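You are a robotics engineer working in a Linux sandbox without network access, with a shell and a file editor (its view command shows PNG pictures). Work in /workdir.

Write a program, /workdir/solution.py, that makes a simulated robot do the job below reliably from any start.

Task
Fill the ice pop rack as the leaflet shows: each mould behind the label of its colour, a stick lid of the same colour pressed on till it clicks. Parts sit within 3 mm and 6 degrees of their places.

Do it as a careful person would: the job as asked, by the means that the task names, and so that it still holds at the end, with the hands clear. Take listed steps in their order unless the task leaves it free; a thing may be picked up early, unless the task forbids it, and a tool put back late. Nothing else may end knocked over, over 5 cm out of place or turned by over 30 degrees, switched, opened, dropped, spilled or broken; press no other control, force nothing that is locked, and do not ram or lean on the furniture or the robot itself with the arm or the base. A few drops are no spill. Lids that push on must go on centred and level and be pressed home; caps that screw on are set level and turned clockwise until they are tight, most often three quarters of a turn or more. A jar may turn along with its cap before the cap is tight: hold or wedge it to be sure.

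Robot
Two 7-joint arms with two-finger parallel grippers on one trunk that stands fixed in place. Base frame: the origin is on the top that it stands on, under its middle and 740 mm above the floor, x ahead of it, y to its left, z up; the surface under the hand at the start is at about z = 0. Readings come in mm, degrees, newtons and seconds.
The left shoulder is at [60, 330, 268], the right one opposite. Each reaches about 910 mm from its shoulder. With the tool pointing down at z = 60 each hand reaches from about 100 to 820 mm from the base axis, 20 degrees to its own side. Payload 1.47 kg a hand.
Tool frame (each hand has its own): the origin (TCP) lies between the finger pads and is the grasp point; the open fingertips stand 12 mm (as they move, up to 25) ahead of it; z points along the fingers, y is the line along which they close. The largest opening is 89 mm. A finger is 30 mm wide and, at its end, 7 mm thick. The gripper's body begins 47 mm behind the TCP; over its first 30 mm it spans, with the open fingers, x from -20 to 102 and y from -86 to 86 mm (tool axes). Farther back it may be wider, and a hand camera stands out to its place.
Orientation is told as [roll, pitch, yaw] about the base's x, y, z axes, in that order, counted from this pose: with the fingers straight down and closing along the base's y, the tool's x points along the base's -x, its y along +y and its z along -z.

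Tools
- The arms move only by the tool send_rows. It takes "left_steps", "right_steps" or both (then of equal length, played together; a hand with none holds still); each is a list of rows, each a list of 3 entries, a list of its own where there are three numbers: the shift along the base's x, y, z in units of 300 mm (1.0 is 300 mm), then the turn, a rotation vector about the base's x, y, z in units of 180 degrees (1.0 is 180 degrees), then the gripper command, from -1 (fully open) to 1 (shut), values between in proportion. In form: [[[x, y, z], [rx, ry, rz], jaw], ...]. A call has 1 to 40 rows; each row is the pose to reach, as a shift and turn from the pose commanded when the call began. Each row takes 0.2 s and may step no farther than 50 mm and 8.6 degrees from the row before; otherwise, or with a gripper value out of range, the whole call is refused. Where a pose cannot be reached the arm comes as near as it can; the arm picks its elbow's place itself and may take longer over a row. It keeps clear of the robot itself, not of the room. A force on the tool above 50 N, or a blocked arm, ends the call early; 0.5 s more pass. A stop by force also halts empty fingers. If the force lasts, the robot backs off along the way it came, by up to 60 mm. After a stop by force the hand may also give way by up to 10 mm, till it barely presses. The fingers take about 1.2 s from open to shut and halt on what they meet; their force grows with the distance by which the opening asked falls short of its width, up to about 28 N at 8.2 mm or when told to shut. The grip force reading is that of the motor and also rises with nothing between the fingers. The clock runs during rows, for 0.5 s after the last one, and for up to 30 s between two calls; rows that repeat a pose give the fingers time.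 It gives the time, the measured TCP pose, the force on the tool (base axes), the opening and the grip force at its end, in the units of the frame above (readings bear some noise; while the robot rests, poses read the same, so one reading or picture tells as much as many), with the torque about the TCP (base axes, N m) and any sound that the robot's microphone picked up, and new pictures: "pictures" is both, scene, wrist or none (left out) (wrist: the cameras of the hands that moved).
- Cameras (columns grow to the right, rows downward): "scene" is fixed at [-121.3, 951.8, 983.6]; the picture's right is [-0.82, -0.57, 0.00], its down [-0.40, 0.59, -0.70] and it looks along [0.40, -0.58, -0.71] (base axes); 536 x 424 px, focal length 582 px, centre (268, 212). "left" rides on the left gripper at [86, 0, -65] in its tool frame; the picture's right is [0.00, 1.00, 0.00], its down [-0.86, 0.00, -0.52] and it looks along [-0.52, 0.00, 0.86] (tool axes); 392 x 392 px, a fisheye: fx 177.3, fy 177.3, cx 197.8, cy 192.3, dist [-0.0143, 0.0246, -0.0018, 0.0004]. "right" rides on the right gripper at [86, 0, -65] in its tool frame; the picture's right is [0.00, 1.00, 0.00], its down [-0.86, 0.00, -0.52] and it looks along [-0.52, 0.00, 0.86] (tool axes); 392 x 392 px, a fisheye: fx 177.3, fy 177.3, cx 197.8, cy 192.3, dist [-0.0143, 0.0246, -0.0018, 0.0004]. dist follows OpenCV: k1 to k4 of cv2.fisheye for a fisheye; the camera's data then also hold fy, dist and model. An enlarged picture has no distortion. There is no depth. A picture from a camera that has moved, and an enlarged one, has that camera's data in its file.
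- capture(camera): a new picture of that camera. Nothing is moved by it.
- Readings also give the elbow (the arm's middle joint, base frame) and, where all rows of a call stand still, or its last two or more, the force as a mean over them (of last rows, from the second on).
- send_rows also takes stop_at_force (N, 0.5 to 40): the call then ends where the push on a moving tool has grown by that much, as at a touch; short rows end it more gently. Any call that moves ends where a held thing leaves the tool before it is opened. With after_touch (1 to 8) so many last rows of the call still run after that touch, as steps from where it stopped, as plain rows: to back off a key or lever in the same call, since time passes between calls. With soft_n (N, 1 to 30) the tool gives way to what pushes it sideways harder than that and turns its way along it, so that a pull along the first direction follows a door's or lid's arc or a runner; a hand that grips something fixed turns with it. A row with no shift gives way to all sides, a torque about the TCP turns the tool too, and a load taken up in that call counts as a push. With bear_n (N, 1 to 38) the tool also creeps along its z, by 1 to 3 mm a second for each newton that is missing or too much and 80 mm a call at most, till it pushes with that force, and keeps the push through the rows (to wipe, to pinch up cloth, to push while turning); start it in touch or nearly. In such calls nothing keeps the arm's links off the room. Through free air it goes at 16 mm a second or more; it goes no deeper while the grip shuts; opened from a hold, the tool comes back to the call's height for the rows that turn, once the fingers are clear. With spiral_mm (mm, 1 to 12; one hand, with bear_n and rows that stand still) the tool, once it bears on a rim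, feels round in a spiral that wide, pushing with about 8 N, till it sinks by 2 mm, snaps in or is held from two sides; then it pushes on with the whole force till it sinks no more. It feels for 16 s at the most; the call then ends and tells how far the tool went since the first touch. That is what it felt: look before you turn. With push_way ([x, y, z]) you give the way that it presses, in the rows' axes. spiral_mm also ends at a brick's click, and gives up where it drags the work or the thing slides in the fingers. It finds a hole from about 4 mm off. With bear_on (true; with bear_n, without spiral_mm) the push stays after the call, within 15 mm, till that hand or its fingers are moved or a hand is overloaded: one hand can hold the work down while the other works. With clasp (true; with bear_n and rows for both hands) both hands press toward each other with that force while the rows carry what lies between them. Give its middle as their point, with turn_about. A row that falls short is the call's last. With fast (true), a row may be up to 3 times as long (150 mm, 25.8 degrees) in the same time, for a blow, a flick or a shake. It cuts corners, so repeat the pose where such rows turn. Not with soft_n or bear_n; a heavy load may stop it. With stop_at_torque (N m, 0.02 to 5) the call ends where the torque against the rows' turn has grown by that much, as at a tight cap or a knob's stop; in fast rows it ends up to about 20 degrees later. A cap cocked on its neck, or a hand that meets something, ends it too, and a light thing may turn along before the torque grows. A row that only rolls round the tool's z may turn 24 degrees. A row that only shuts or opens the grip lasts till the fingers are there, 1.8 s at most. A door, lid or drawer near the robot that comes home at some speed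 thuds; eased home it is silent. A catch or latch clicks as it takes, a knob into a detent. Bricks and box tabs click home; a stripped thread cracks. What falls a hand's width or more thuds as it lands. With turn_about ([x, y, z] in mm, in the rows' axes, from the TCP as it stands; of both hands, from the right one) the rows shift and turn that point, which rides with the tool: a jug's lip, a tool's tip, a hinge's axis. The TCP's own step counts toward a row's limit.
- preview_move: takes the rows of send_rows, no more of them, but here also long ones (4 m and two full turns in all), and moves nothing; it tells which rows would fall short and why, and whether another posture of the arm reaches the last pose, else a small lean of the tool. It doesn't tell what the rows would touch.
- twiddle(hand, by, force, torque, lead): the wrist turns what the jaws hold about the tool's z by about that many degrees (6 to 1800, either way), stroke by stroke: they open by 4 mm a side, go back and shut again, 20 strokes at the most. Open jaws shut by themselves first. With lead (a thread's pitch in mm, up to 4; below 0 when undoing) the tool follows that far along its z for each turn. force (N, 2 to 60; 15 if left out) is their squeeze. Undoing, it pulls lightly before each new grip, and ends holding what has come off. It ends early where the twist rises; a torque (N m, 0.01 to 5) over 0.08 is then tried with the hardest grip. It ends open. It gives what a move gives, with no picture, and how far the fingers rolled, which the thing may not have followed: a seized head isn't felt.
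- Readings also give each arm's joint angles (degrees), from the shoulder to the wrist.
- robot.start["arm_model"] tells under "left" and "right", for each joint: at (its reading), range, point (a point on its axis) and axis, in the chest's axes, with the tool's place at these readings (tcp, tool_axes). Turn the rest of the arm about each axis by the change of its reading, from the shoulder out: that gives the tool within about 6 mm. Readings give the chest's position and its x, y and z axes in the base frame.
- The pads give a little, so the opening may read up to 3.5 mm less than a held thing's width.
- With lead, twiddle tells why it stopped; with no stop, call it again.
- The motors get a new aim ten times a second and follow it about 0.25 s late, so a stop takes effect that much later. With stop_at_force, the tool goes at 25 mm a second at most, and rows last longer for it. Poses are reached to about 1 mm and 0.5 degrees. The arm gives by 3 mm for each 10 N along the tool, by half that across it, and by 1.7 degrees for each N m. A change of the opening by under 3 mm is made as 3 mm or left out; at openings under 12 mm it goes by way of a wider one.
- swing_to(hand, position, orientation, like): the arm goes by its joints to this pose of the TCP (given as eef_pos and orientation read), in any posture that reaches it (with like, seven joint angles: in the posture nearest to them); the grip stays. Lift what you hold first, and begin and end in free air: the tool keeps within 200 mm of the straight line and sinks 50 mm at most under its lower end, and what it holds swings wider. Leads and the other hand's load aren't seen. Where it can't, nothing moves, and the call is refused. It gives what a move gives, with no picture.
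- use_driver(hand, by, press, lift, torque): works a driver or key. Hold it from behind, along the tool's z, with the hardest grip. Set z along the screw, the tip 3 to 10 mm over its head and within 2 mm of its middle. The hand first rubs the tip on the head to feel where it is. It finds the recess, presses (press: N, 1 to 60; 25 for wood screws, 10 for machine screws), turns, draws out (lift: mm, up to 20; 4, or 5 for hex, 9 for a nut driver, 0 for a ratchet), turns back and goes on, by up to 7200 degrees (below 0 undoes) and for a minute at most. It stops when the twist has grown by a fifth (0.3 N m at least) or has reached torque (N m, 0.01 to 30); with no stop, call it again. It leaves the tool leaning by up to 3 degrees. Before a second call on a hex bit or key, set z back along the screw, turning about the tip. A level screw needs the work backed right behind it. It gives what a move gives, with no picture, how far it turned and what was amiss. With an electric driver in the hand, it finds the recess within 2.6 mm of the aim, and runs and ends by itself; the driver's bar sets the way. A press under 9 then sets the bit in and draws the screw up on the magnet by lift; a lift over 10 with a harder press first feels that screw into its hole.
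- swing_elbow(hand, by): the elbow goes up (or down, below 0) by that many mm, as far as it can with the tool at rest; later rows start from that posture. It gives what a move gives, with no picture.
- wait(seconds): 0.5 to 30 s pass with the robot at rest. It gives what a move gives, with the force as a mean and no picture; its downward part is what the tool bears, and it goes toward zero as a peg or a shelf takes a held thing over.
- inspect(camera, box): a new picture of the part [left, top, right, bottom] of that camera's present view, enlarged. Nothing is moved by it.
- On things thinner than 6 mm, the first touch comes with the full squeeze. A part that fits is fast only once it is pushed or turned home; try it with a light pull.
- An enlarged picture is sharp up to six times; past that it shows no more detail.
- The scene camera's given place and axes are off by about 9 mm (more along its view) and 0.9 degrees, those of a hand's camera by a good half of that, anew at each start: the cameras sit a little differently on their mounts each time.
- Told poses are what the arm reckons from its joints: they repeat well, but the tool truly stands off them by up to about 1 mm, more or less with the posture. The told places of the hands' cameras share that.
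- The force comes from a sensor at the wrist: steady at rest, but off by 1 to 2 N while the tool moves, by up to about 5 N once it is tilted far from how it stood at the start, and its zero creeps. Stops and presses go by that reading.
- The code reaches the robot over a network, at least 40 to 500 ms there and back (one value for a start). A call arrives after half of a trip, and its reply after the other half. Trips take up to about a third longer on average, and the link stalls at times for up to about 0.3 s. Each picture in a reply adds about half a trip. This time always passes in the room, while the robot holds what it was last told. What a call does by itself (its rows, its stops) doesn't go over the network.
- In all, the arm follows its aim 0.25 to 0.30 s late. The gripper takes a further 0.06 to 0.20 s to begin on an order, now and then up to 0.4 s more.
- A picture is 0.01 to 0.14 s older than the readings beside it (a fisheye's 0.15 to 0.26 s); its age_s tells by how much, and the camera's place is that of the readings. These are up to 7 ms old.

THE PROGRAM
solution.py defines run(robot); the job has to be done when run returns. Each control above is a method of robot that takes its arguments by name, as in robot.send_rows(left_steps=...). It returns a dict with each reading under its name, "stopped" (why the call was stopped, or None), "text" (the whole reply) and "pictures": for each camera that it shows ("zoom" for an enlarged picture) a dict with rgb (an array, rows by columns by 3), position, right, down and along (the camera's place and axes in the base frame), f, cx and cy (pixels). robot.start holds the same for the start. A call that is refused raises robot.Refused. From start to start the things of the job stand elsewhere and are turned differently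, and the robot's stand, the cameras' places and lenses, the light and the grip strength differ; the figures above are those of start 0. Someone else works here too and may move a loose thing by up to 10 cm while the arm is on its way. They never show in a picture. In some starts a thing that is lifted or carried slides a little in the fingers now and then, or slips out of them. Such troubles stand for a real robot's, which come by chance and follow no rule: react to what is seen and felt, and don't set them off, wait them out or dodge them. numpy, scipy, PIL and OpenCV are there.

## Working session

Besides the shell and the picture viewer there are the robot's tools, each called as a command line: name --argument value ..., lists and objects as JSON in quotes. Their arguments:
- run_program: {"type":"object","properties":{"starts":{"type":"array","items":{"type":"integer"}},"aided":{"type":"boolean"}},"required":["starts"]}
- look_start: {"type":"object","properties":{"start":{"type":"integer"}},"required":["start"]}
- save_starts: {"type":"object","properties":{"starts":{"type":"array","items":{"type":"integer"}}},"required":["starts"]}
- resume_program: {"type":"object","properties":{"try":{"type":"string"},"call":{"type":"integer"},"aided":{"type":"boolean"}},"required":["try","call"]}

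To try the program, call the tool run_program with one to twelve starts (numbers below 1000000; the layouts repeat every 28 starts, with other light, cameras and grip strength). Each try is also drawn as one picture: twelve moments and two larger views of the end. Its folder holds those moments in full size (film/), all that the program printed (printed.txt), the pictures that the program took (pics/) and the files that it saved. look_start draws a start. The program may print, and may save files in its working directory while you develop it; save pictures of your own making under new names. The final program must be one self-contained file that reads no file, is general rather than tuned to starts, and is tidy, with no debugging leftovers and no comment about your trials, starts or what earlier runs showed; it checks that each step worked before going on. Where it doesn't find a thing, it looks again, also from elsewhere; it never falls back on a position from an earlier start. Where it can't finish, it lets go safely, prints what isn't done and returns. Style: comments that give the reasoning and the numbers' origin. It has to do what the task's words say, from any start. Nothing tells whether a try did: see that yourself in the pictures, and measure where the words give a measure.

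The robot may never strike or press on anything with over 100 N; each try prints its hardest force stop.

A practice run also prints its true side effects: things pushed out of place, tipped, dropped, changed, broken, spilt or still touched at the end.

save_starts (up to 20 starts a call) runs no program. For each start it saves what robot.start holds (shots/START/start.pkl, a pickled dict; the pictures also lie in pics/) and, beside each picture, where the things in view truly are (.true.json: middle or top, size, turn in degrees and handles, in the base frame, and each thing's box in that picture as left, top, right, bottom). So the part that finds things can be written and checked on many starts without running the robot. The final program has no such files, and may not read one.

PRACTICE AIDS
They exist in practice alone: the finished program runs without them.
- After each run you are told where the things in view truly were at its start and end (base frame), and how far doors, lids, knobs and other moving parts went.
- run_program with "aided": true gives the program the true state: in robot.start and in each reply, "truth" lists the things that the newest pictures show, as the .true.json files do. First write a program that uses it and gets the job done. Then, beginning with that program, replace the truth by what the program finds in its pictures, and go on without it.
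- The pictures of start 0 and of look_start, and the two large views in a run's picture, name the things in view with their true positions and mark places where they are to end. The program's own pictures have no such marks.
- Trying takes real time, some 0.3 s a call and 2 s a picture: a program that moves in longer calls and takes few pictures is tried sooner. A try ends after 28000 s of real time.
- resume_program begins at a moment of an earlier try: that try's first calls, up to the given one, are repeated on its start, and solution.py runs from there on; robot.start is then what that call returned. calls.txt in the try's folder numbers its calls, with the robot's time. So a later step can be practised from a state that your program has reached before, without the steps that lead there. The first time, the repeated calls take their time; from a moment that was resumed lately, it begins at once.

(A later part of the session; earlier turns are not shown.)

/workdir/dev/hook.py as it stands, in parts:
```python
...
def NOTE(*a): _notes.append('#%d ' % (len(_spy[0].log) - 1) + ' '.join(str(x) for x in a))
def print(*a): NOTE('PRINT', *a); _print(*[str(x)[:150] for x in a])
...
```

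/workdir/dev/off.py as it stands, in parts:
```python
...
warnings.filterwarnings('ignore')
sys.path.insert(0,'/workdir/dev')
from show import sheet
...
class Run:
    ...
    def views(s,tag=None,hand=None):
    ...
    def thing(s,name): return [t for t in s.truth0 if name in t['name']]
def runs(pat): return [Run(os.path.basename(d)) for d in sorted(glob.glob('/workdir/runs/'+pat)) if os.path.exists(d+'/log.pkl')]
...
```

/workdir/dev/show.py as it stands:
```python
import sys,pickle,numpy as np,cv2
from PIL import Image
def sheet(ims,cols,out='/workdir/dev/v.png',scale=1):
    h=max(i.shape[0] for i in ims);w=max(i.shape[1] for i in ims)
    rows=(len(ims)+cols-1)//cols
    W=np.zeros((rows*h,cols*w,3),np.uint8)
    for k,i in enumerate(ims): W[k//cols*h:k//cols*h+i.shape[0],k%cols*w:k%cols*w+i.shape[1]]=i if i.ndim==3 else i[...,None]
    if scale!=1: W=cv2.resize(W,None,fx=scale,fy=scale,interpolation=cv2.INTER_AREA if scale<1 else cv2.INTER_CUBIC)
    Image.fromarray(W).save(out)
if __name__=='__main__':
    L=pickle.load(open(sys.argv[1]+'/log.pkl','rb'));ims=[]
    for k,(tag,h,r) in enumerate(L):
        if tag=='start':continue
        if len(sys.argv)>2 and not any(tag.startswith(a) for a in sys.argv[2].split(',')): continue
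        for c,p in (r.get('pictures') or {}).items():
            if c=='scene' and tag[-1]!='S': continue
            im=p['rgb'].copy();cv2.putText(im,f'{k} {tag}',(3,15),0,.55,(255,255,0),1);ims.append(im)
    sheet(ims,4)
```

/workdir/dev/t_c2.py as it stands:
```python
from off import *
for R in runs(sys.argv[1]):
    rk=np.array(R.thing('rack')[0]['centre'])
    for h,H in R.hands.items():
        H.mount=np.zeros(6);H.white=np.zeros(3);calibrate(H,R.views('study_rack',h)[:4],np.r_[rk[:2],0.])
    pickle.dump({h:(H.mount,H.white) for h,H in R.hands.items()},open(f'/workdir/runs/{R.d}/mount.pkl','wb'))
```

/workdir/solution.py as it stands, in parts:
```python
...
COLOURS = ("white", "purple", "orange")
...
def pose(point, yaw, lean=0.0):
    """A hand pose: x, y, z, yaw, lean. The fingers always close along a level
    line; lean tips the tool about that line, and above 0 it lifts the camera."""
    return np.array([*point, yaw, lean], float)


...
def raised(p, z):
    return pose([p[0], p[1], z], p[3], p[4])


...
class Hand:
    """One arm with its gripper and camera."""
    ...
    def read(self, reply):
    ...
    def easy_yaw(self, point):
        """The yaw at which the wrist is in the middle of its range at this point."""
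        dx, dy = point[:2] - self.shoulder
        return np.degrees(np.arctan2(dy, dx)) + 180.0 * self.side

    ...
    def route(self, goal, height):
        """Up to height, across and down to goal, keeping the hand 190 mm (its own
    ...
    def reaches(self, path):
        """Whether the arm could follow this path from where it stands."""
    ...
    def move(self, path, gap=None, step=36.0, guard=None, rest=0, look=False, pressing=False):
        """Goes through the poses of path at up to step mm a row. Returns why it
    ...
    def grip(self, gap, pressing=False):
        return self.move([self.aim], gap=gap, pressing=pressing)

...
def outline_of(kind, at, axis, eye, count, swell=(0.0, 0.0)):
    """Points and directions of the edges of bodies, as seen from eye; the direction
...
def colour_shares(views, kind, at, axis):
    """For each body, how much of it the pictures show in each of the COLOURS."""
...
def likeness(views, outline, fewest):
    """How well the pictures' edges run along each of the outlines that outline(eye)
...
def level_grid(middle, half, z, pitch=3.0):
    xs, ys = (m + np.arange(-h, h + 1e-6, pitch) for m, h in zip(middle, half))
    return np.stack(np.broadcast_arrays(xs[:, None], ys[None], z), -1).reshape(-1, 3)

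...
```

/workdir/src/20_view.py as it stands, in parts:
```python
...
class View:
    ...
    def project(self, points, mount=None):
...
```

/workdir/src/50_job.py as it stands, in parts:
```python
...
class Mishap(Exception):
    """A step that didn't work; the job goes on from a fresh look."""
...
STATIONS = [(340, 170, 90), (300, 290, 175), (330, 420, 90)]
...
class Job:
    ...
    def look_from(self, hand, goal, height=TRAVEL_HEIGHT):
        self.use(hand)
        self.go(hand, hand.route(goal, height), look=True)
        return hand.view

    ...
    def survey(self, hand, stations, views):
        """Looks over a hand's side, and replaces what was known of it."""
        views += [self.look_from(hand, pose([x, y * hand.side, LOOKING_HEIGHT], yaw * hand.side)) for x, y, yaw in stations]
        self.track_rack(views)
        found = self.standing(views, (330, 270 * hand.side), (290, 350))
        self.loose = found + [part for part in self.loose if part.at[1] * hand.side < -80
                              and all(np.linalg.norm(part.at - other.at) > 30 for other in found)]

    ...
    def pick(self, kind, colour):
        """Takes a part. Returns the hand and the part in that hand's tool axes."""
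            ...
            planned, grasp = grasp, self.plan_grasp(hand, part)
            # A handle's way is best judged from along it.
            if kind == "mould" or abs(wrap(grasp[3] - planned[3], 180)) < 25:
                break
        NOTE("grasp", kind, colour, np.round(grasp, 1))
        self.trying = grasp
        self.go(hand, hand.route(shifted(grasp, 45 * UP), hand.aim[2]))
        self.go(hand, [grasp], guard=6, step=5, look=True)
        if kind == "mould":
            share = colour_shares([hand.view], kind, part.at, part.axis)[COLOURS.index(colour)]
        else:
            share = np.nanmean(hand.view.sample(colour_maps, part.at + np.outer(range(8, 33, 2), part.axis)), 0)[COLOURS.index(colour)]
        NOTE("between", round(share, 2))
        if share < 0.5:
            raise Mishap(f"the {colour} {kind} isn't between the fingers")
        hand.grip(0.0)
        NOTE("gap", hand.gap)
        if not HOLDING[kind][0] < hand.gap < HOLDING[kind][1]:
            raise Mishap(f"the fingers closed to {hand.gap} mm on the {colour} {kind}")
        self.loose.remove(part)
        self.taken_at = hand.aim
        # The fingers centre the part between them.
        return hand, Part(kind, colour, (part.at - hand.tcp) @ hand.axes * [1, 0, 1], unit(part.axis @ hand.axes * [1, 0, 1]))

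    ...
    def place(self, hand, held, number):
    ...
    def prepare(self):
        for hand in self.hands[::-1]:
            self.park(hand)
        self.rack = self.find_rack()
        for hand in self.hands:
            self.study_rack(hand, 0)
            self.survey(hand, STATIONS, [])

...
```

```bash
cd /workdir && cat > dev/drop0.py <<'E'

# ===== dev: drop data =====
import random as _rd
_rng = _rd.Random()
_orig_place = Job.place
_orig_move = Hand.move
_armed = [None]
def _move(self, path, **k):
    fr = _sys._getframe(1)
    if _armed[0] is not None and fr.f_code.co_name == 'go' and fr.f_back.f_code.co_name == 'place' and k.get('look'):
        frac, _armed[0] = _armed[0], None
        real = self.robot.send_rows
        class R:
            def send_rows(s, **o):
                key = self.name + '_steps'; rows = o[key]; n = max(1, int(frac * (len(rows) - 3)))
                jaw = 1 - 2 * (self.gap + 9) / 89
                o = {key: rows[:n] + [[r[0], r[1], jaw] for r in rows[n:n + 3]]}
                r = dict(real(**o)); r['stopped'] = 'the held thing left the tool'; return r
        keep, self.robot = self.robot, R()
        try: why = _orig_move(self, path, **k)
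        finally: self.robot = keep
        return why
    return _orig_move(self, path, **k)
Hand.move = _move
def dropviews(job, hand, c):
    y0 = hand.easy_yaw(np.array(c))
    for dy in (-100, 0, 100):
        p = pose([c[0], c[1], 170], y0 + dy)
        out = p[:2] - hand.shoulder
        p[:2] = hand.shoulder + out * max(1.0, 190 / np.linalg.norm(out))
        if hand.reaches(hand.route(p, 170)): job.look_from(hand, p, 170)
def _work(self):
    self.failed, self.taken_at = [], None
    self.prepare()
    _rng.seed(int(self.rack[1] * 1000))
    for kind, numbers in (("mould", (0, 1, 2, 3, 4, 5)), ("lid", (2, 1, 0, 5, 4, 3))):
        for number in numbers:
            drop = _rng.random() < (0.3 if kind == 'mould' else 0.7) or (kind == 'lid' and number not in self.placed['mould'])
            try:
                hand, held = self.pick(kind, self.labels[number % 3])
                T0 = hand.view; t0 = hand.tcp.copy()
                truth = _spy[0].r.capture(camera=hand.name).get('truth', [])
                _armed[0] = _rng.random() if drop else None
                self.place(hand, held, number)
            except Mishap as why:
                NOTE('PRINT mishap', why)
                hand = self.active; _armed[0] = None
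                at = hand.tcp.copy()
                hand.read(self.robot.wait(seconds=3))
                hand.move([raised(hand.aim, max(hand.aim[2], 215))], gap=max(hand.gap + 10, 60))
                try: self.survey(hand, STATIONS, [])
                except Mishap: pass
                if 'left the tool' in str(why):
                    tr = [t for e in _spy[0].log[-4:] for t in e[2].get('truth', []) if held.colour in t['name'] and kind in t['name']]
                    odd = [t for t in tr if t.get('tilt', 0) > 3 or min(abs(t['centre'][2] - z) for z in ((34, 43) if kind == 'mould' else (51, 74))) > 1.5] or tr
                    if odd:
                        t = min(odd, key=lambda t: np.linalg.norm(np.array(t['centre'][:2]) - at[:2]))
                        NOTE('DROP', kind, held.colour, np.round(at), '->', t['centre'], t.get('tilt'), 'rack', np.round(self.rack))
                        try: dropviews(self, hand, t['centre'])
                        except Mishap: pass
                    else: NOTE('DROP', kind, held.colour, np.round(at), '-> unseen')
Job.work = _work
E
python3 - <<'E'
import re
s=open('/workdir/src/50_job.py').read()
old=s[s.index('        if kind == "mould":\n            share = colour_shares([hand.view]'):s.index('        hand.grip(0.0)')]
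new='''        if kind == "mould":
            there = colour_shares([hand.view], kind, part.at, part.axis)[COLOURS.index(colour)] > 0.5
        else:
            spots = level_grid(part.at[:2], (1.5, 1.5), part.at[2], 1.5)
            there = likeness([hand.view], lambda eye: outline_of(kind, spots, part.axis + 0 * spots, eye, 28), 6).max() > 0.42
        if not there:
            raise Mishap(f"the {colour} {kind} isn't between the fingers")
'''
open('/workdir/src/50_job.py','w').write(s.replace(old,new))
E
cat src/*.py dev/hook.py dev/drop0.py > solution.py; python3 -m py_compile solution.py; cp -r src src_v1
```

```text
(no output)
```

run_program --starts '[14,15,16,18,19,20,21,22]' --aided true

```text
start 14: the program ran to its end; ended at 582 s after 266 calls; force stops 0; side effects: none; picture: runs/013_start14/film.png
truly, at the start (base frame, mm): white ice pop mould middle [415.0, 337.0, 34.0], turned -70.0 degrees; white ice pop mould middle [166.0, 469.0, 34.0], turned -105.0 degrees; purple ice pop mould middle [220.0, 346.0, 34.0], turned -79.0 degrees; purple ice pop mould middle [302.0, 317.0, 34.0], turned -63.0 degrees; orange ice pop mould middle [354.0, 419.0, 34.0], turned 120.0 degrees; orange ice pop mould middle [422.0, 428.0, 34.0], turned -1.0 degrees; white stick lid middle [203.0, -201.0, 51.0], turned -101.0 degrees; white stick lid middle [301.0, -87.0, 51.0], turned -101.0 degrees; purple stick lid middle [277.0, -215.0, 51.0], turned -101.0 degrees; purple stick lid middle [215.0, -137.0, 51.0], turned -101.0 degrees; orange stick lid middle [227.0, -73.0, 51.0], turned -101.0 degrees; orange stick lid middle [289.0, -151.0, 51.0], turned -101.0 degrees; leaflet middle [553.0, 65.0, 133.0], turned -99.0 degrees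; stick drainer middle [252.0, -144.0, 27.0], turned -101.0 degrees; ice pop rack middle [260.0, 150.0, 25.0], turned -90.0 degrees
truly, at the end (base frame, mm): white ice pop mould middle [299.0, 228.0, 43.0], turned -72.0 degrees; white ice pop mould middle [221.0, 227.0, 43.0], turned 137.0 degrees; purple ice pop mould middle [220.0, 150.0, 43.0], turned -137.0 degrees; purple ice pop mould middle [299.0, 151.0, 43.0], turned -65.0 degrees; orange ice pop mould middle [299.0, 72.0, 43.0], turned 61.0 degrees; orange ice pop mould middle [248.0, 53.0, 68.0], turned 33.0 degrees; white stick lid middle [221.0, 227.0, 74.0], turned -90.0 degrees; white stick lid middle [416.0, 127.0, 20.0], turned 116.0 degrees; purple stick lid middle [222.0, 103.0, 69.0], turned -109.0 degrees; purple stick lid middle [264.0, 123.0, 69.0], turned -167.0 degrees; orange stick lid middle [277.0, 4.0, 24.0], turned 45.0 degrees; orange stick lid middle [179.0, -10.0, 24.0], turned 100.0 degrees; ice pop rack middle [260.0, 150.0, 25.0], turned -90.0 degrees; leaflet middle [553.0, 65.0, 133.0], turned -99.0 degrees; stick drainer middle [251.0, -145.0, 27.0], turned -101.0 degrees

start 15: the program ran to its end; ended at 649 s after 268 calls; force stops 0; side effects: none; picture: runs/013_start15/film.png
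truly, at the start (base frame, mm): white ice pop mould middle [348.0, 372.0, 34.0], turned -103.0 degrees; white ice pop mould middle [201.0, 474.0, 34.0], turned -98.0 degrees; purple ice pop mould middle [247.0, 309.0, 34.0], turned -103.0 degrees; purple ice pop mould middle [328.0, 300.0, 34.0], turned -59.0 degrees; orange ice pop mould middle [213.0, 405.0, 34.0], turned -103.0 degrees; orange ice pop mould middle [295.0, 475.0, 34.0], turned -62.0 degrees; white stick lid middle [242.0, -240.0, 51.0], turned -67.0 degrees; white stick lid middle [261.0, -91.0, 51.0], turned -67.0 degrees; purple stick lid middle [311.0, -211.0, 51.0], turned -67.0 degrees; purple stick lid middle [217.0, -180.0, 51.0], turned -67.0 degrees; orange stick lid middle [192.0, -120.0, 51.0], turned -67.0 degrees; orange stick lid middle [286.0, -151.0, 51.0], turned -67.0 degrees; leaflet middle [572.0, 141.0, 133.0], turned -73.0 degrees; stick drainer middle [251.0, -166.0, 27.0], turned -67.0 degrees; ice pop rack middle [310.0, 100.0, 25.0], turned -90.0 degrees
truly, at the end (base frame, mm): white ice pop mould middle [395.0, 439.0, 20.0], turned 170.0 degrees; white ice pop mould middle [271.0, 178.0, 43.0], turned -100.0 degrees; purple ice pop mould middle [271.0, 101.0, 43.0], turned -135.0 degrees; purple ice pop mould middle [373.0, 74.0, 68.0], turned 39.0 degrees; orange ice pop mould middle [127.0, 177.0, 20.0], turned -108.0 degrees; orange ice pop mould middle [349.0, 21.0, 43.0], turned -66.0 degrees; white stick lid middle [271.0, 178.0, 74.0], turned -90.0 degrees; white stick lid middle [309.0, -80.0, 20.0], turned -29.0 degrees; purple stick lid middle [310.0, -206.0, 55.0], turned -60.0 degrees; purple stick lid middle [216.0, -180.0, 51.0], turned -67.0 degrees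; orange stick lid middle [299.0, -46.0, 37.0], turned -34.0 degrees; orange stick lid middle [349.0, 21.0, 74.0], turned -91.0 degrees; ice pop rack middle [310.0, 100.0, 25.0], turned -90.0 degrees; leaflet middle [572.0, 141.0, 133.0], turned -73.0 degrees; stick drainer middle [250.0, -166.0, 27.0], turned -67.0 degrees

start 16: the program ran to its end; ended at 643 s after 273 calls; force stops 0; side effects: none; picture: runs/013_start16/film.png
truly, at the start (base frame, mm): white ice pop mould middle [475.0, 246.0, 34.0], turned -119.0 degrees; white ice pop mould middle [302.0, 410.0, 34.0], turned -75.0 degrees; purple ice pop mould middle [215.0, 251.0, 34.0], turned -92.0 degrees; purple ice pop mould middle [367.0, 298.0, 34.0], turned -89.0 degrees; orange ice pop mould middle [305.0, 297.0, 34.0], turned -94.0 degrees; orange ice pop mould middle [402.0, 396.0, 34.0], turned -84.0 degrees; white stick lid middle [263.0, -329.0, 51.0], turned -53.0 degrees; white stick lid middle [244.0, -180.0, 51.0], turned -53.0 degrees; purple stick lid middle [323.0, -284.0, 51.0], turned -53.0 degrees; purple stick lid middle [224.0, -277.0, 51.0], turned -53.0 degrees; orange stick lid middle [184.0, -226.0, 51.0], turned -53.0 degrees; orange stick lid middle [283.0, -232.0, 51.0], turned -53.0 degrees; ice pop rack middle [310.0, 50.0, 25.0], turned -90.0 degrees; stick drainer middle [254.0, -255.0, 27.0], turned -53.0 degrees; leaflet middle [679.0, 18.0, 133.0], turned -94.0 degrees
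truly, at the end (base frame, mm): white ice pop mould middle [475.0, 246.0, 34.0], turned -119.0 degrees; white ice pop mould middle [218.0, 288.0, 20.0], turned -119.0 degrees; purple ice pop mould middle [271.0, 50.0, 43.0], turned -137.0 degrees; purple ice pop mould middle [414.0, 340.0, 20.0], turned -18.0 degrees; orange ice pop mould middle [378.0, 221.0, 20.0], turned -102.0 degrees; orange ice pop mould middle [348.0, -28.0, 43.0], turned -90.0 degrees; white stick lid middle [342.0, 47.0, 57.0], turned -41.0 degrees; white stick lid middle [501.0, 149.0, 20.0], turned 43.0 degrees; purple stick lid middle [320.0, -101.0, 24.0], turned 113.0 degrees; purple stick lid middle [163.0, -67.0, 20.0], turned 95.0 degrees; orange stick lid middle [268.0, -128.0, 24.0], turned -108.0 degrees; orange stick lid middle [343.0, -173.0, 24.0], turned -107.0 degrees; ice pop rack middle [310.0, 50.0, 25.0], turned -90.0 degrees; stick drainer middle [253.0, -255.0, 27.0], turned -53.0 degrees; leaflet middle [679.0, 18.0, 133.0], turned -94.0 degrees

start 18: the program ran to its end; ended at 730 s after 275 calls; force stops 0; side effects: none; picture: runs/013_start18/film.png
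truly, at the start (base frame, mm): white ice pop mould middle [404.0, 251.0, 34.0], turned -96.0 degrees; white ice pop mould middle [244.0, 414.0, 34.0], turned -88.0 degrees; purple ice pop mould middle [112.0, 121.0, 34.0], turned -129.0 degrees; purple ice pop mould middle [248.0, 242.0, 34.0], turned -126.0 degrees; orange ice pop mould middle [164.0, 233.0, 34.0], turned 101.0 degrees; orange ice pop mould middle [331.0, 378.0, 34.0], turned -85.0 degrees; white stick lid middle [191.0, -263.0, 51.0], turned -121.0 degrees; white stick lid middle [322.0, -190.0, 51.0], turned -121.0 degrees; purple stick lid middle [255.0, -301.0, 51.0], turned -121.0 degrees; purple stick lid middle [224.0, -207.0, 51.0], turned -121.0 degrees; orange stick lid middle [258.0, -151.0, 51.0], turned -121.0 degrees; orange stick lid middle [289.0, -246.0, 51.0], turned -121.0 degrees; stick drainer middle [256.0, -226.0, 27.0], turned -121.0 degrees; leaflet middle [600.0, 53.0, 133.0], turned -86.0 degrees; ice pop rack middle [260.0, 50.0, 25.0], turned -90.0 degrees
truly, at the end (base frame, mm): white ice pop mould middle [299.0, 128.0, 43.0], turned -98.0 degrees; white ice pop mould middle [221.0, 128.0, 43.0], turned -73.0 degrees; purple ice pop mould middle [299.0, 51.0, 43.0], turned -133.0 degrees; purple ice pop mould middle [221.0, 49.0, 43.0], turned -128.0 degrees; orange ice pop mould middle [193.0, 87.0, 83.0], turned 98.0 degrees; orange ice pop mould middle [465.0, 243.0, 19.0], turned 150.0 degrees; white stick lid middle [221.0, 128.0, 74.0], turned -89.0 degrees; white stick lid middle [90.0, -109.0, 20.0], turned -21.0 degrees; purple stick lid middle [221.0, 49.0, 74.0], turned -90.0 degrees; purple stick lid middle [293.0, 39.0, 87.0], turned -70.0 degrees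; orange stick lid middle [397.0, -119.0, 24.0], turned 124.0 degrees; orange stick lid middle [55.0, -70.0, 24.0], turned -120.0 degrees; ice pop rack middle [260.0, 50.0, 25.0], turned -90.0 degrees; stick drainer middle [256.0, -227.0, 27.0], turned -121.0 degrees; leaflet middle [600.0, 53.0, 133.0], turned -86.0 degrees

start 19: the program ran to its end; ended at 637 s after 276 calls; force stops 0; side effects: none; picture: runs/013_start19/film.png
truly, at the start (base frame, mm): white ice pop mould middle [442.0, 292.0, 34.0], turned -60.0 degrees; white ice pop mould middle [197.0, 324.0, 34.0], turned -52.0 degrees; purple ice pop mould middle [180.0, 147.0, 34.0], turned -96.0 degrees; purple ice pop mould middle [326.0, 208.0, 34.0], turned -57.0 degrees; orange ice pop mould middle [254.0, 215.0, 34.0], turned -84.0 degrees; orange ice pop mould middle [333.0, 356.0, 34.0], turned 87.0 degrees; white stick lid middle [199.0, -384.0, 51.0], turned -100.0 degrees; white stick lid middle [295.0, -268.0, 51.0], turned -100.0 degrees; purple stick lid middle [273.0, -396.0, 51.0], turned -100.0 degrees; purple stick lid middle [210.0, -320.0, 51.0], turned -100.0 degrees; orange stick lid middle [221.0, -255.0, 51.0], turned -100.0 degrees; orange stick lid middle [284.0, -332.0, 51.0], turned -100.0 degrees; leaflet middle [654.0, 75.0, 133.0], turned -86.0 degrees; ice pop rack middle [310.0, 0.0, 25.0], turned -90.0 degrees; stick drainer middle [247.0, -326.0, 27.0], turned -100.0 degrees
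truly, at the end (base frame, mm): white ice pop mould middle [349.0, 78.0, 43.0], turned -60.0 degrees; white ice pop mould middle [211.0, 218.0, 19.0], turned 125.0 degrees; purple ice pop mould middle [270.0, -1.0, 43.0], turned -95.0 degrees; purple ice pop mould middle [373.0, 201.0, 20.0], turned -51.0 degrees; orange ice pop mould middle [270.0, -79.0, 43.0], turned -85.0 degrees; orange ice pop mould middle [348.0, -79.0, 43.0], turned 86.0 degrees; white stick lid middle [121.0, -18.0, 24.0], turned 145.0 degrees; white stick lid middle [212.0, -153.0, 24.0], turned 132.0 degrees; purple stick lid middle [167.0, -542.0, 24.0], turned 147.0 degrees; purple stick lid middle [270.0, -1.0, 75.0], turned -96.0 degrees; orange stick lid middle [270.0, -79.0, 74.0], turned -92.0 degrees; orange stick lid middle [334.0, -139.0, 37.0], turned 118.0 degrees; stick drainer middle [247.0, -326.0, 27.0], turned -100.0 degrees; ice pop rack middle [310.0, 0.0, 25.0], turned -90.0 degrees

start 20: the program ran to its end; ended at 645 s after 265 calls; force stops 0; side effects: none; picture: runs/013_start20/film.png
truly, at the start (base frame, mm): white ice pop mould middle [377.0, 285.0, 34.0], turned -83.0 degrees; white ice pop mould middle [196.0, 256.0, 34.0], turned -122.0 degrees; purple ice pop mould middle [222.0, 180.0, 34.0], turned -97.0 degrees; purple ice pop mould middle [348.0, 200.0, 34.0], turned 24.0 degrees; orange ice pop mould middle [294.0, 325.0, 34.0], turned -108.0 degrees; orange ice pop mould middle [307.0, 402.0, 34.0], turned -98.0 degrees; white stick lid middle [331.0, -339.0, 51.0], turned -64.0 degrees; white stick lid middle [342.0, -190.0, 51.0], turned -64.0 degrees; purple stick lid middle [398.0, -307.0, 51.0], turned -64.0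 degrees; purple stick lid middle [303.0, -281.0, 51.0], turned -64.0 degrees; orange stick lid middle [275.0, -222.0, 51.0], turned -64.0 degrees; orange stick lid middle [370.0, -248.0, 51.0], turned -64.0 degrees; stick drainer middle [337.0, -264.0, 27.0], turned -64.0 degrees; leaflet middle [626.0, 1.0, 133.0], turned -110.0 degrees; ice pop rack middle [310.0, 0.0, 25.0], turned -90.0 degrees
truly, at the end (base frame, mm): white ice pop mould middle [446.0, 147.0, 20.0], turned -88.0 degrees; white ice pop mould middle [271.0, 78.0, 43.0], turned -152.0 degrees; purple ice pop mould middle [271.0, 0.0, 43.0], turned -100.0 degrees; purple ice pop mould middle [349.0, 1.0, 43.0], turned 23.0 degrees; orange ice pop mould middle [271.0, -77.0, 43.0], turned -106.0 degrees; orange ice pop mould middle [349.0, -78.0, 43.0], turned -100.0 degrees; white stick lid middle [271.0, 78.0, 74.0], turned -90.0 degrees; white stick lid middle [346.0, -81.0, 89.0], turned -33.0 degrees; purple stick lid middle [349.0, 1.0, 74.0], turned -91.0 degrees; purple stick lid middle [320.0, -232.0, 74.0], turned -73.0 degrees; orange stick lid middle [74.0, -101.0, 20.0], turned -115.0 degrees; orange stick lid middle [350.0, -35.0, 73.0], turned 135.0 degrees; ice pop rack middle [310.0, 0.0, 25.0], turned -90.0 degrees; leaflet middle [626.0, 1.0, 133.0], turned -110.0 degrees; stick drainer middle [336.0, -265.0, 27.0], turned -64.0 degrees

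start 21: the program ran to its end; ended at 579 s after 262 calls; force stops 0; side effects: none; picture: runs/013_start21/film.png
truly, at the start (base frame, mm): white ice pop mould middle [466.0, 165.0, 34.0], turned -64.0 degrees; white ice pop mould middle [158.0, 245.0, 34.0], turned -115.0 degrees; purple ice pop mould middle [275.0, 201.0, 34.0], turned -124.0 degrees; purple ice pop mould middle [368.0, 248.0, 34.0], turned -66.0 degrees; orange ice pop mould middle [240.0, 297.0, 34.0], turned -93.0 degrees; orange ice pop mould middle [240.0, 403.0, 34.0], turned -89.0 degrees; white stick lid middle [241.0, -346.0, 51.0], turned -90.0 degrees; white stick lid middle [315.0, -215.0, 51.0], turned -90.0 degrees; purple stick lid middle [316.0, -345.0, 51.0], turned -90.0 degrees; purple stick lid middle [241.0, -281.0, 51.0], turned -90.0 degrees; orange stick lid middle [240.0, -216.0, 51.0], turned -90.0 degrees; orange stick lid middle [316.0, -280.0, 51.0], turned -90.0 degrees; stick drainer middle [278.0, -280.0, 27.0], turned -90.0 degrees; leaflet middle [553.0, -117.0, 133.0], turned -101.0 degrees; ice pop rack middle [310.0, 0.0, 25.0], turned -90.0 degrees
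truly, at the end (base frame, mm): white ice pop mould middle [349.0, 77.0, 43.0], turned -64.0 degrees; white ice pop mould middle [271.0, 78.0, 43.0], turned -145.0 degrees; purple ice pop mould middle [392.0, 155.0, 20.0], turned -104.0 degrees; purple ice pop mould middle [349.0, 0.0, 43.0], turned -66.0 degrees; orange ice pop mould middle [271.0, -78.0, 43.0], turned -136.0 degrees; orange ice pop mould middle [349.0, -77.0, 43.0], turned 165.0 degrees; white stick lid middle [273.0, -5.0, 57.0], turned -9.0 degrees; white stick lid middle [349.0, 77.0, 74.0], turned -90.0 degrees; purple stick lid middle [321.0, -277.0, 56.0], turned -86.0 degrees; purple stick lid middle [241.0, -281.0, 51.0], turned -90.0 degrees; orange stick lid middle [271.0, -78.0, 74.0], turned -90.0 degrees; orange stick lid middle [349.0, -156.0, 24.0], turned 109.0 degrees; ice pop rack middle [310.0, 0.0, 25.0], turned -90.0 degrees; stick drainer middle [278.0, -280.0, 27.0], turned -90.0 degrees; leaflet middle [553.0, -117.0, 133.0], turned -101.0 degrees

start 22: the program ran to its end; ended at 624 s after 258 calls; force stops 0; side effects: none; picture: runs/013_start22/film.png
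truly, at the start (base frame, mm): white ice pop mould middle [319.0, 219.0, 34.0], turned -164.0 degrees; white ice pop mould middle [211.0, 347.0, 34.0], turned 10.0 degrees; purple ice pop mould middle [135.0, 161.0, 34.0], turned -104.0 degrees; purple ice pop mould middle [247.0, 138.0, 34.0], turned -112.0 degrees; orange ice pop mould middle [167.0, 261.0, 34.0], turned -15.0 degrees; orange ice pop mould middle [352.0, 311.0, 34.0], turned -97.0 degrees; white stick lid middle [211.0, -367.0, 51.0], turned -87.0 degrees; white stick lid middle [279.0, -234.0, 51.0], turned -87.0 degrees; purple stick lid middle [286.0, -363.0, 51.0], turned -87.0 degrees; purple stick lid middle [207.0, -302.0, 51.0], turned -87.0 degrees; orange stick lid middle [204.0, -238.0, 51.0], turned -87.0 degrees; orange stick lid middle [282.0, -298.0, 51.0], turned -87.0 degrees; stick drainer middle [245.0, -300.0, 27.0], turned -87.0 degrees; leaflet middle [491.0, 3.0, 133.0], turned -99.0 degrees; ice pop rack middle [260.0, -50.0, 25.0], turned -90.0 degrees
truly, at the end (base frame, mm): white ice pop mould middle [250.0, 209.0, 20.0], turned 130.0 degrees; white ice pop mould middle [222.0, 29.0, 43.0], turned -65.0 degrees; purple ice pop mould middle [221.0, -49.0, 43.0], turned -105.0 degrees; purple ice pop mould middle [299.0, -50.0, 43.0], turned -109.0 degrees; orange ice pop mould middle [221.0, -128.0, 43.0], turned -61.0 degrees; orange ice pop mould middle [300.0, -128.0, 43.0], turned -105.0 degrees; white stick lid middle [375.0, -70.0, 33.0], turned -71.0 degrees; white stick lid middle [278.0, -233.0, 51.0], turned -83.0 degrees; purple stick lid middle [299.0, -50.0, 74.0], turned -90.0 degrees; purple stick lid middle [207.0, -303.0, 51.0], turned -87.0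 degrees; orange stick lid middle [204.0, -231.0, 68.0], turned -10.0 degrees; orange stick lid middle [277.0, -189.0, 62.0], turned 98.0 degrees; stick drainer middle [244.0, -300.0, 27.0], turned -87.0 degrees; ice pop rack middle [260.0, -50.0, 25.0], turned -90.0 degrees
```

```bash
cd /workdir && grep -h DROP runs/013_*/notes.txt | sed 's/\.0//g; s/\. / /g; s/  */ /g' | cut -c1-100 | awk '{$1="";$2="";print}' ; python3 dev/t_c2.py '013_*'; python3 - <<'E'
import sys;sys.path.insert(0,'/workdir/dev')
from off import *
import re
ims=[]
for R in runs('013_*'):
    V=R.views('dropviews')
    for l in open(f'/workdir/runs/{R.d}/notes.txt'):
        if 'DROP' in l and 'unseen' not in l:
            i=int(l.split()[0][1:]);c=np.array(eval(l[l.index('->')+2:l.index(']',l.index('->'))+1]))
            v=[v for v in V if i<v.i<=i+6]
            if not v: continue
            v=v[len(v)//2];u=v.project(c)
            im=cv2.getRectSubPix(v.rgb,(110,110),(float(u[0]),float(u[1])));im=cv2.resize(im,(150,150),interpolation=cv2.INTER_CUBIC)
            cv2.putText(im,f'{R.d[9:]}#{i}',(2,12),0,.42,(255,255,0),1);ims.append(im)
sheet(ims,10)
E
```

```text
  mould orange [221 71 165.] -> [249, 39, 68] 86 rack [260 149 0.]
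  lid orange [271 16 185.] -> [278, 3, 24] 113 rack [261 150 0.]
  lid purple [287 106 186.] -> [257, 125, 69] 67 rack [260 150 0.]
  lid white [299 6 187.] -> [416, 127, 20] 67 rack [261 150 0.]
  lid orange [246 -7 187.] -> [277, 4, 24] 113 rack [260 150 0.]
  lid purple [223 139 186.] -> [228, 111, 93] 0 rack [261 150 0.]
  mould white [350 258 164.] -> [395, 439, 20] 86 rack [310 100 -0.]
  mould purple [349 100 163.] -> [344, 142, 83] 0 rack [310 100 -0.]
  mould orange [265 55 165.] -> [256, 110, 111] 0 rack [310 100 -0.]
  lid purple [ 317 -169 210.] -> [310, -206, 55] 15 rack [312 100 -0.]
  lid white [284 -20 210.] -> [311, -67, 20] 67 rack [312 100 -0.]
  lid orange [255 -7 210.] -> [299, -46, 37] 142 rack [312 100 -0.]
  mould purple [363 255 164.] -> [414, 340, 20] 86 rack [310 50 -0.]
  mould white [270 218 164.] -> [223, 290, 19] 86 rack [310 50 -0.]
  mould orange [292 170 165.] -> [378, 221, 20] 86 rack [309 50 -0.]
  lid orange [344 -40 186.] -> [343, -173, 24] 117 rack [310 50 0.]
  lid purple [339 -82 186.] -> [318, -101, 24] 117 rack [309 50 0.]
  lid white [345 117 186.] -> [501, 149, 20] 67 rack [310 50 0.]
  lid orange [ 210 -157 191.] -> [264, -103, 28] 126 rack [309 49 0.]
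  lid purple [254 -78 190.] -> [320, -101, 24] 117 rack [310 49 0.]
  lid white [270 70 176.] -> [342, 47, 57] 180 rack [310 49 0.]
  mould orange [307 80 165.] -> [465, 243, 19] 86 rack [260 50 0.]
  mould orange [206 35 166.] -> [196, 88, 83] 0 rack [259 50 0.]
  lid orange [295 -40 187.] -> [397, -119, 24] 115 rack [259 50 0.]
  lid purple [297 52 176.] -> [293, 39, 87] 68 rack [260 50 0.]
  lid white [315 -96 187.] -> [88, -103, 20] 69 rack [260 50 0.]
  lid orange [229 -54 188.] -> [55, -70, 24] 116 rack [260 50 0.]
  mould purple [340 89 165.] -> [373, 201, 20] 86 rack [308 -0 -0.]
  mould white [198 324 155.] -> [211, 218, 19] 86 rack [309 -1 -0.]
  lid orange [ 330 -154 186.] -> [331, -139, 37] 142 rack [310 2 -0.]
  lid purple [ 286 -334 187.] -> [167, -542, 24] 117 rack [310 2 0.]
  lid white [ 319 -112 188.] -> [212, -153, 24] 117 rack [310 2 -0.]
  lid purple [270 7 178.] -> [167, -542, 24] 117 rack [310 1 0.]
  lid white [253 -42 214.] -> [212, -153, 24] 117 rack [310 1 0.]
  mould white [352 108 163.] -> [446, 147, 20] 86 rack [308 0 -0.]
  lid orange [ 353 -106 188.] -> [333, -141, 57] 95 rack [309 1 0.]
  lid white [345 -58 210.] -> [346, -82, 88] 89 rack [308 1 0.]
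  lid orange [270 -89 187.] -> [350, -35, 73] 117 rack [308 1 0.]
  lid purple [ 289 -174 210.] -> [321, -232, 74] 67 rack [309 1 0.]
  mould purple [273 118 164.] -> [392, 155, 20] 86 rack [309 -0 -0.]
  lid orange [ 340 -130 187.] -> [349, -156, 24] 118 rack [310 0 -0.]
  lid purple [ 327 -223 187.] -> [321, -277, 56] 18 rack [310 0 -0.]
  lid white [264 -32 213.] -> [273, -5, 57] 87 rack [310 0 0.]
  mould white [298 26 164.] -> [250, 209, 20] 86 rack [261 -49 0.]
  lid orange [ 294 -182 187.] -> [287, -242, 102] 0 rack [260 -51 0.]
  lid white [279 -65 214.] -> [375, -70, 33] 124 rack [260 -51 0.]
  lid orange [ 219 -140 189.] -> [286, -187, 62] 95 rack [260 -51 0.]
```

View /workdir/dev/v.png

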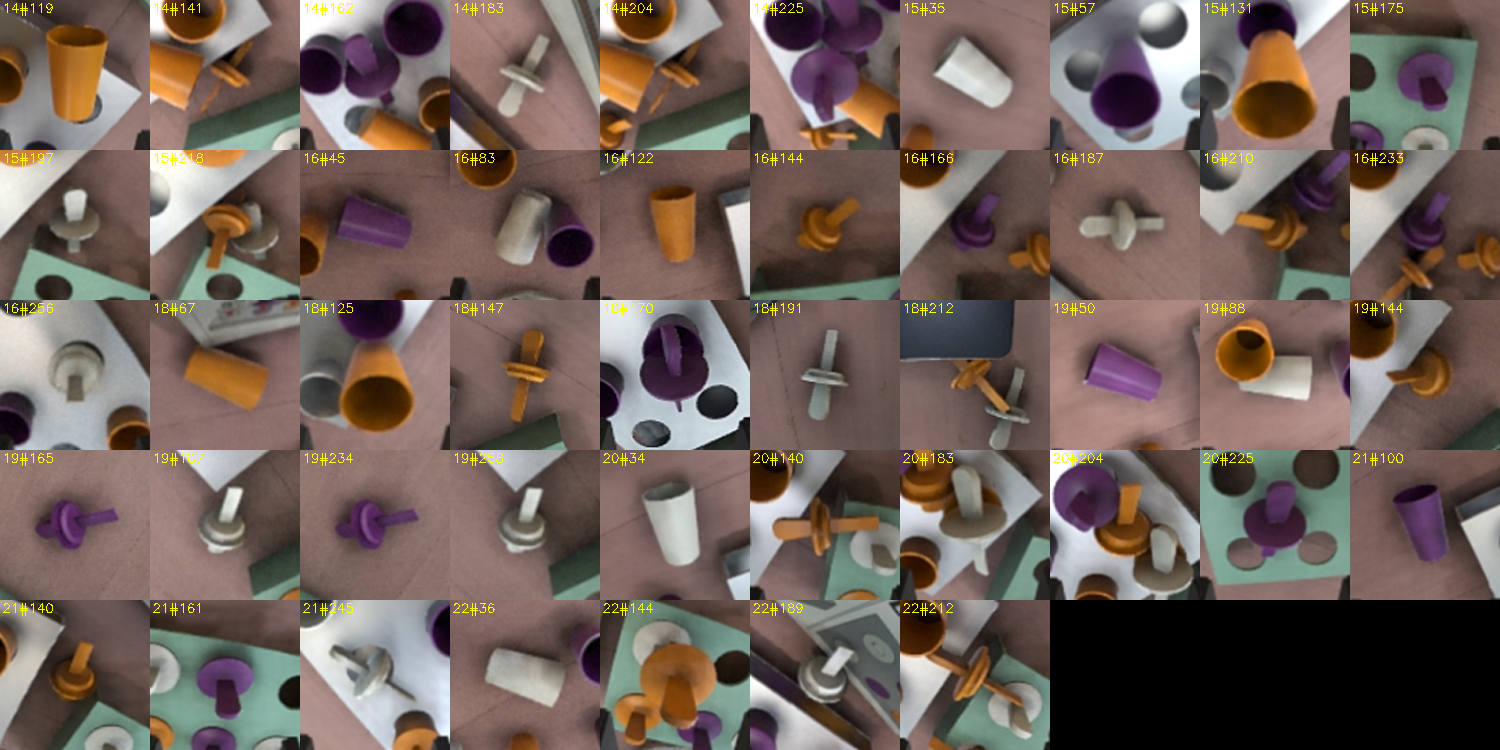

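```bash
cd /workdir && cat > dev/drops.py <<'E'
from off import *
def drops(pat='013_*'):
    out=[]
    for R in runs(pat):
        AV=R.views();seen=[]
        for l in open(f'/workdir/runs/{R.d}/notes.txt'):
            if 'DROP' in l and 'unseen' not in l:
                w=l.split();i=int(w[0][1:]);k=l.index('->');c=np.array(eval(l[k+2:l.index(']',k)+1]));tilt=float(l[l.index(']',k)+1:].split()[0])
                V=[v for v in AV if 'dropviews' in v.st and i<v.i<=i+6];S=[v for v in AV if 'survey' in v.st and i-4<v.i<=i]
                if not V or any(np.linalg.norm(c-s)<8 for s in seen): continue
                seen.append(c);rk=R.thing('rack')[0]['centre']
                T={}
                for v in V+S:
                    for t in v.truth: T.setdefault((t['name'],tuple(np.round(np.array(t['centre'])/8))),t)
                out.append(types.SimpleNamespace(R=R,name=f'{R.d[9:]}#{i}',kind=w[2],colour=w[3],c=c,tilt=tilt,V=V,S=S,rack=np.array([rk[0],rk[1],0.]),truth=list(T.values())))
    return out
def crop(v,c,half=45,k=4,pts=None):
    u=v.project(c);im=cv2.resize(cv2.getRectSubPix(v.rgb,(2*half+1,2*half+1),(float(u[0]),float(u[1]))),None,fx=k,fy=k,interpolation=cv2.INTER_CUBIC)
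    if pts is not None:
        for q in (v.project(pts)-u+half+.5)*k-.5:
            if np.isfinite(q).all(): cv2.circle(im,(int(round(q[0])),int(round(q[1]))),1 if k>2 else 0,(0,255,255),-1)
    return im
E
cd dev; python3 - <<'E'
from drops import *
D={d.name:d for d in drops()}
ims=[crop(v,D[n].c,42,4) for n in('18#147','19#165','20#140','14#183') for v in D[n].V[:3]]
sheet([ims[i] for i in (0,3,6,9,1,4,7,10,2,5,8,11) if i<len(ims)],4)
print([t for t in D['18#147'].truth if 'orange stick' in t['name']])
E
```

```text
[{'name': 'orange stick lid', 'centre': [397.0, -119.0, 24.0], 'size': [47.0, 47.0, 87.0], 'yaw': 124.0, 'tilt': 115, 'foot_top_z': [-24.0, 72.0]}, {'name': 'orange stick lid', 'centre': [289.0, -246.0, 51.0], 'size': [47.0, 47.0, 87.0], 'yaw': -121.0, 'tilt': 0, 'foot_top_z': [7.0, 94.0]}]
```

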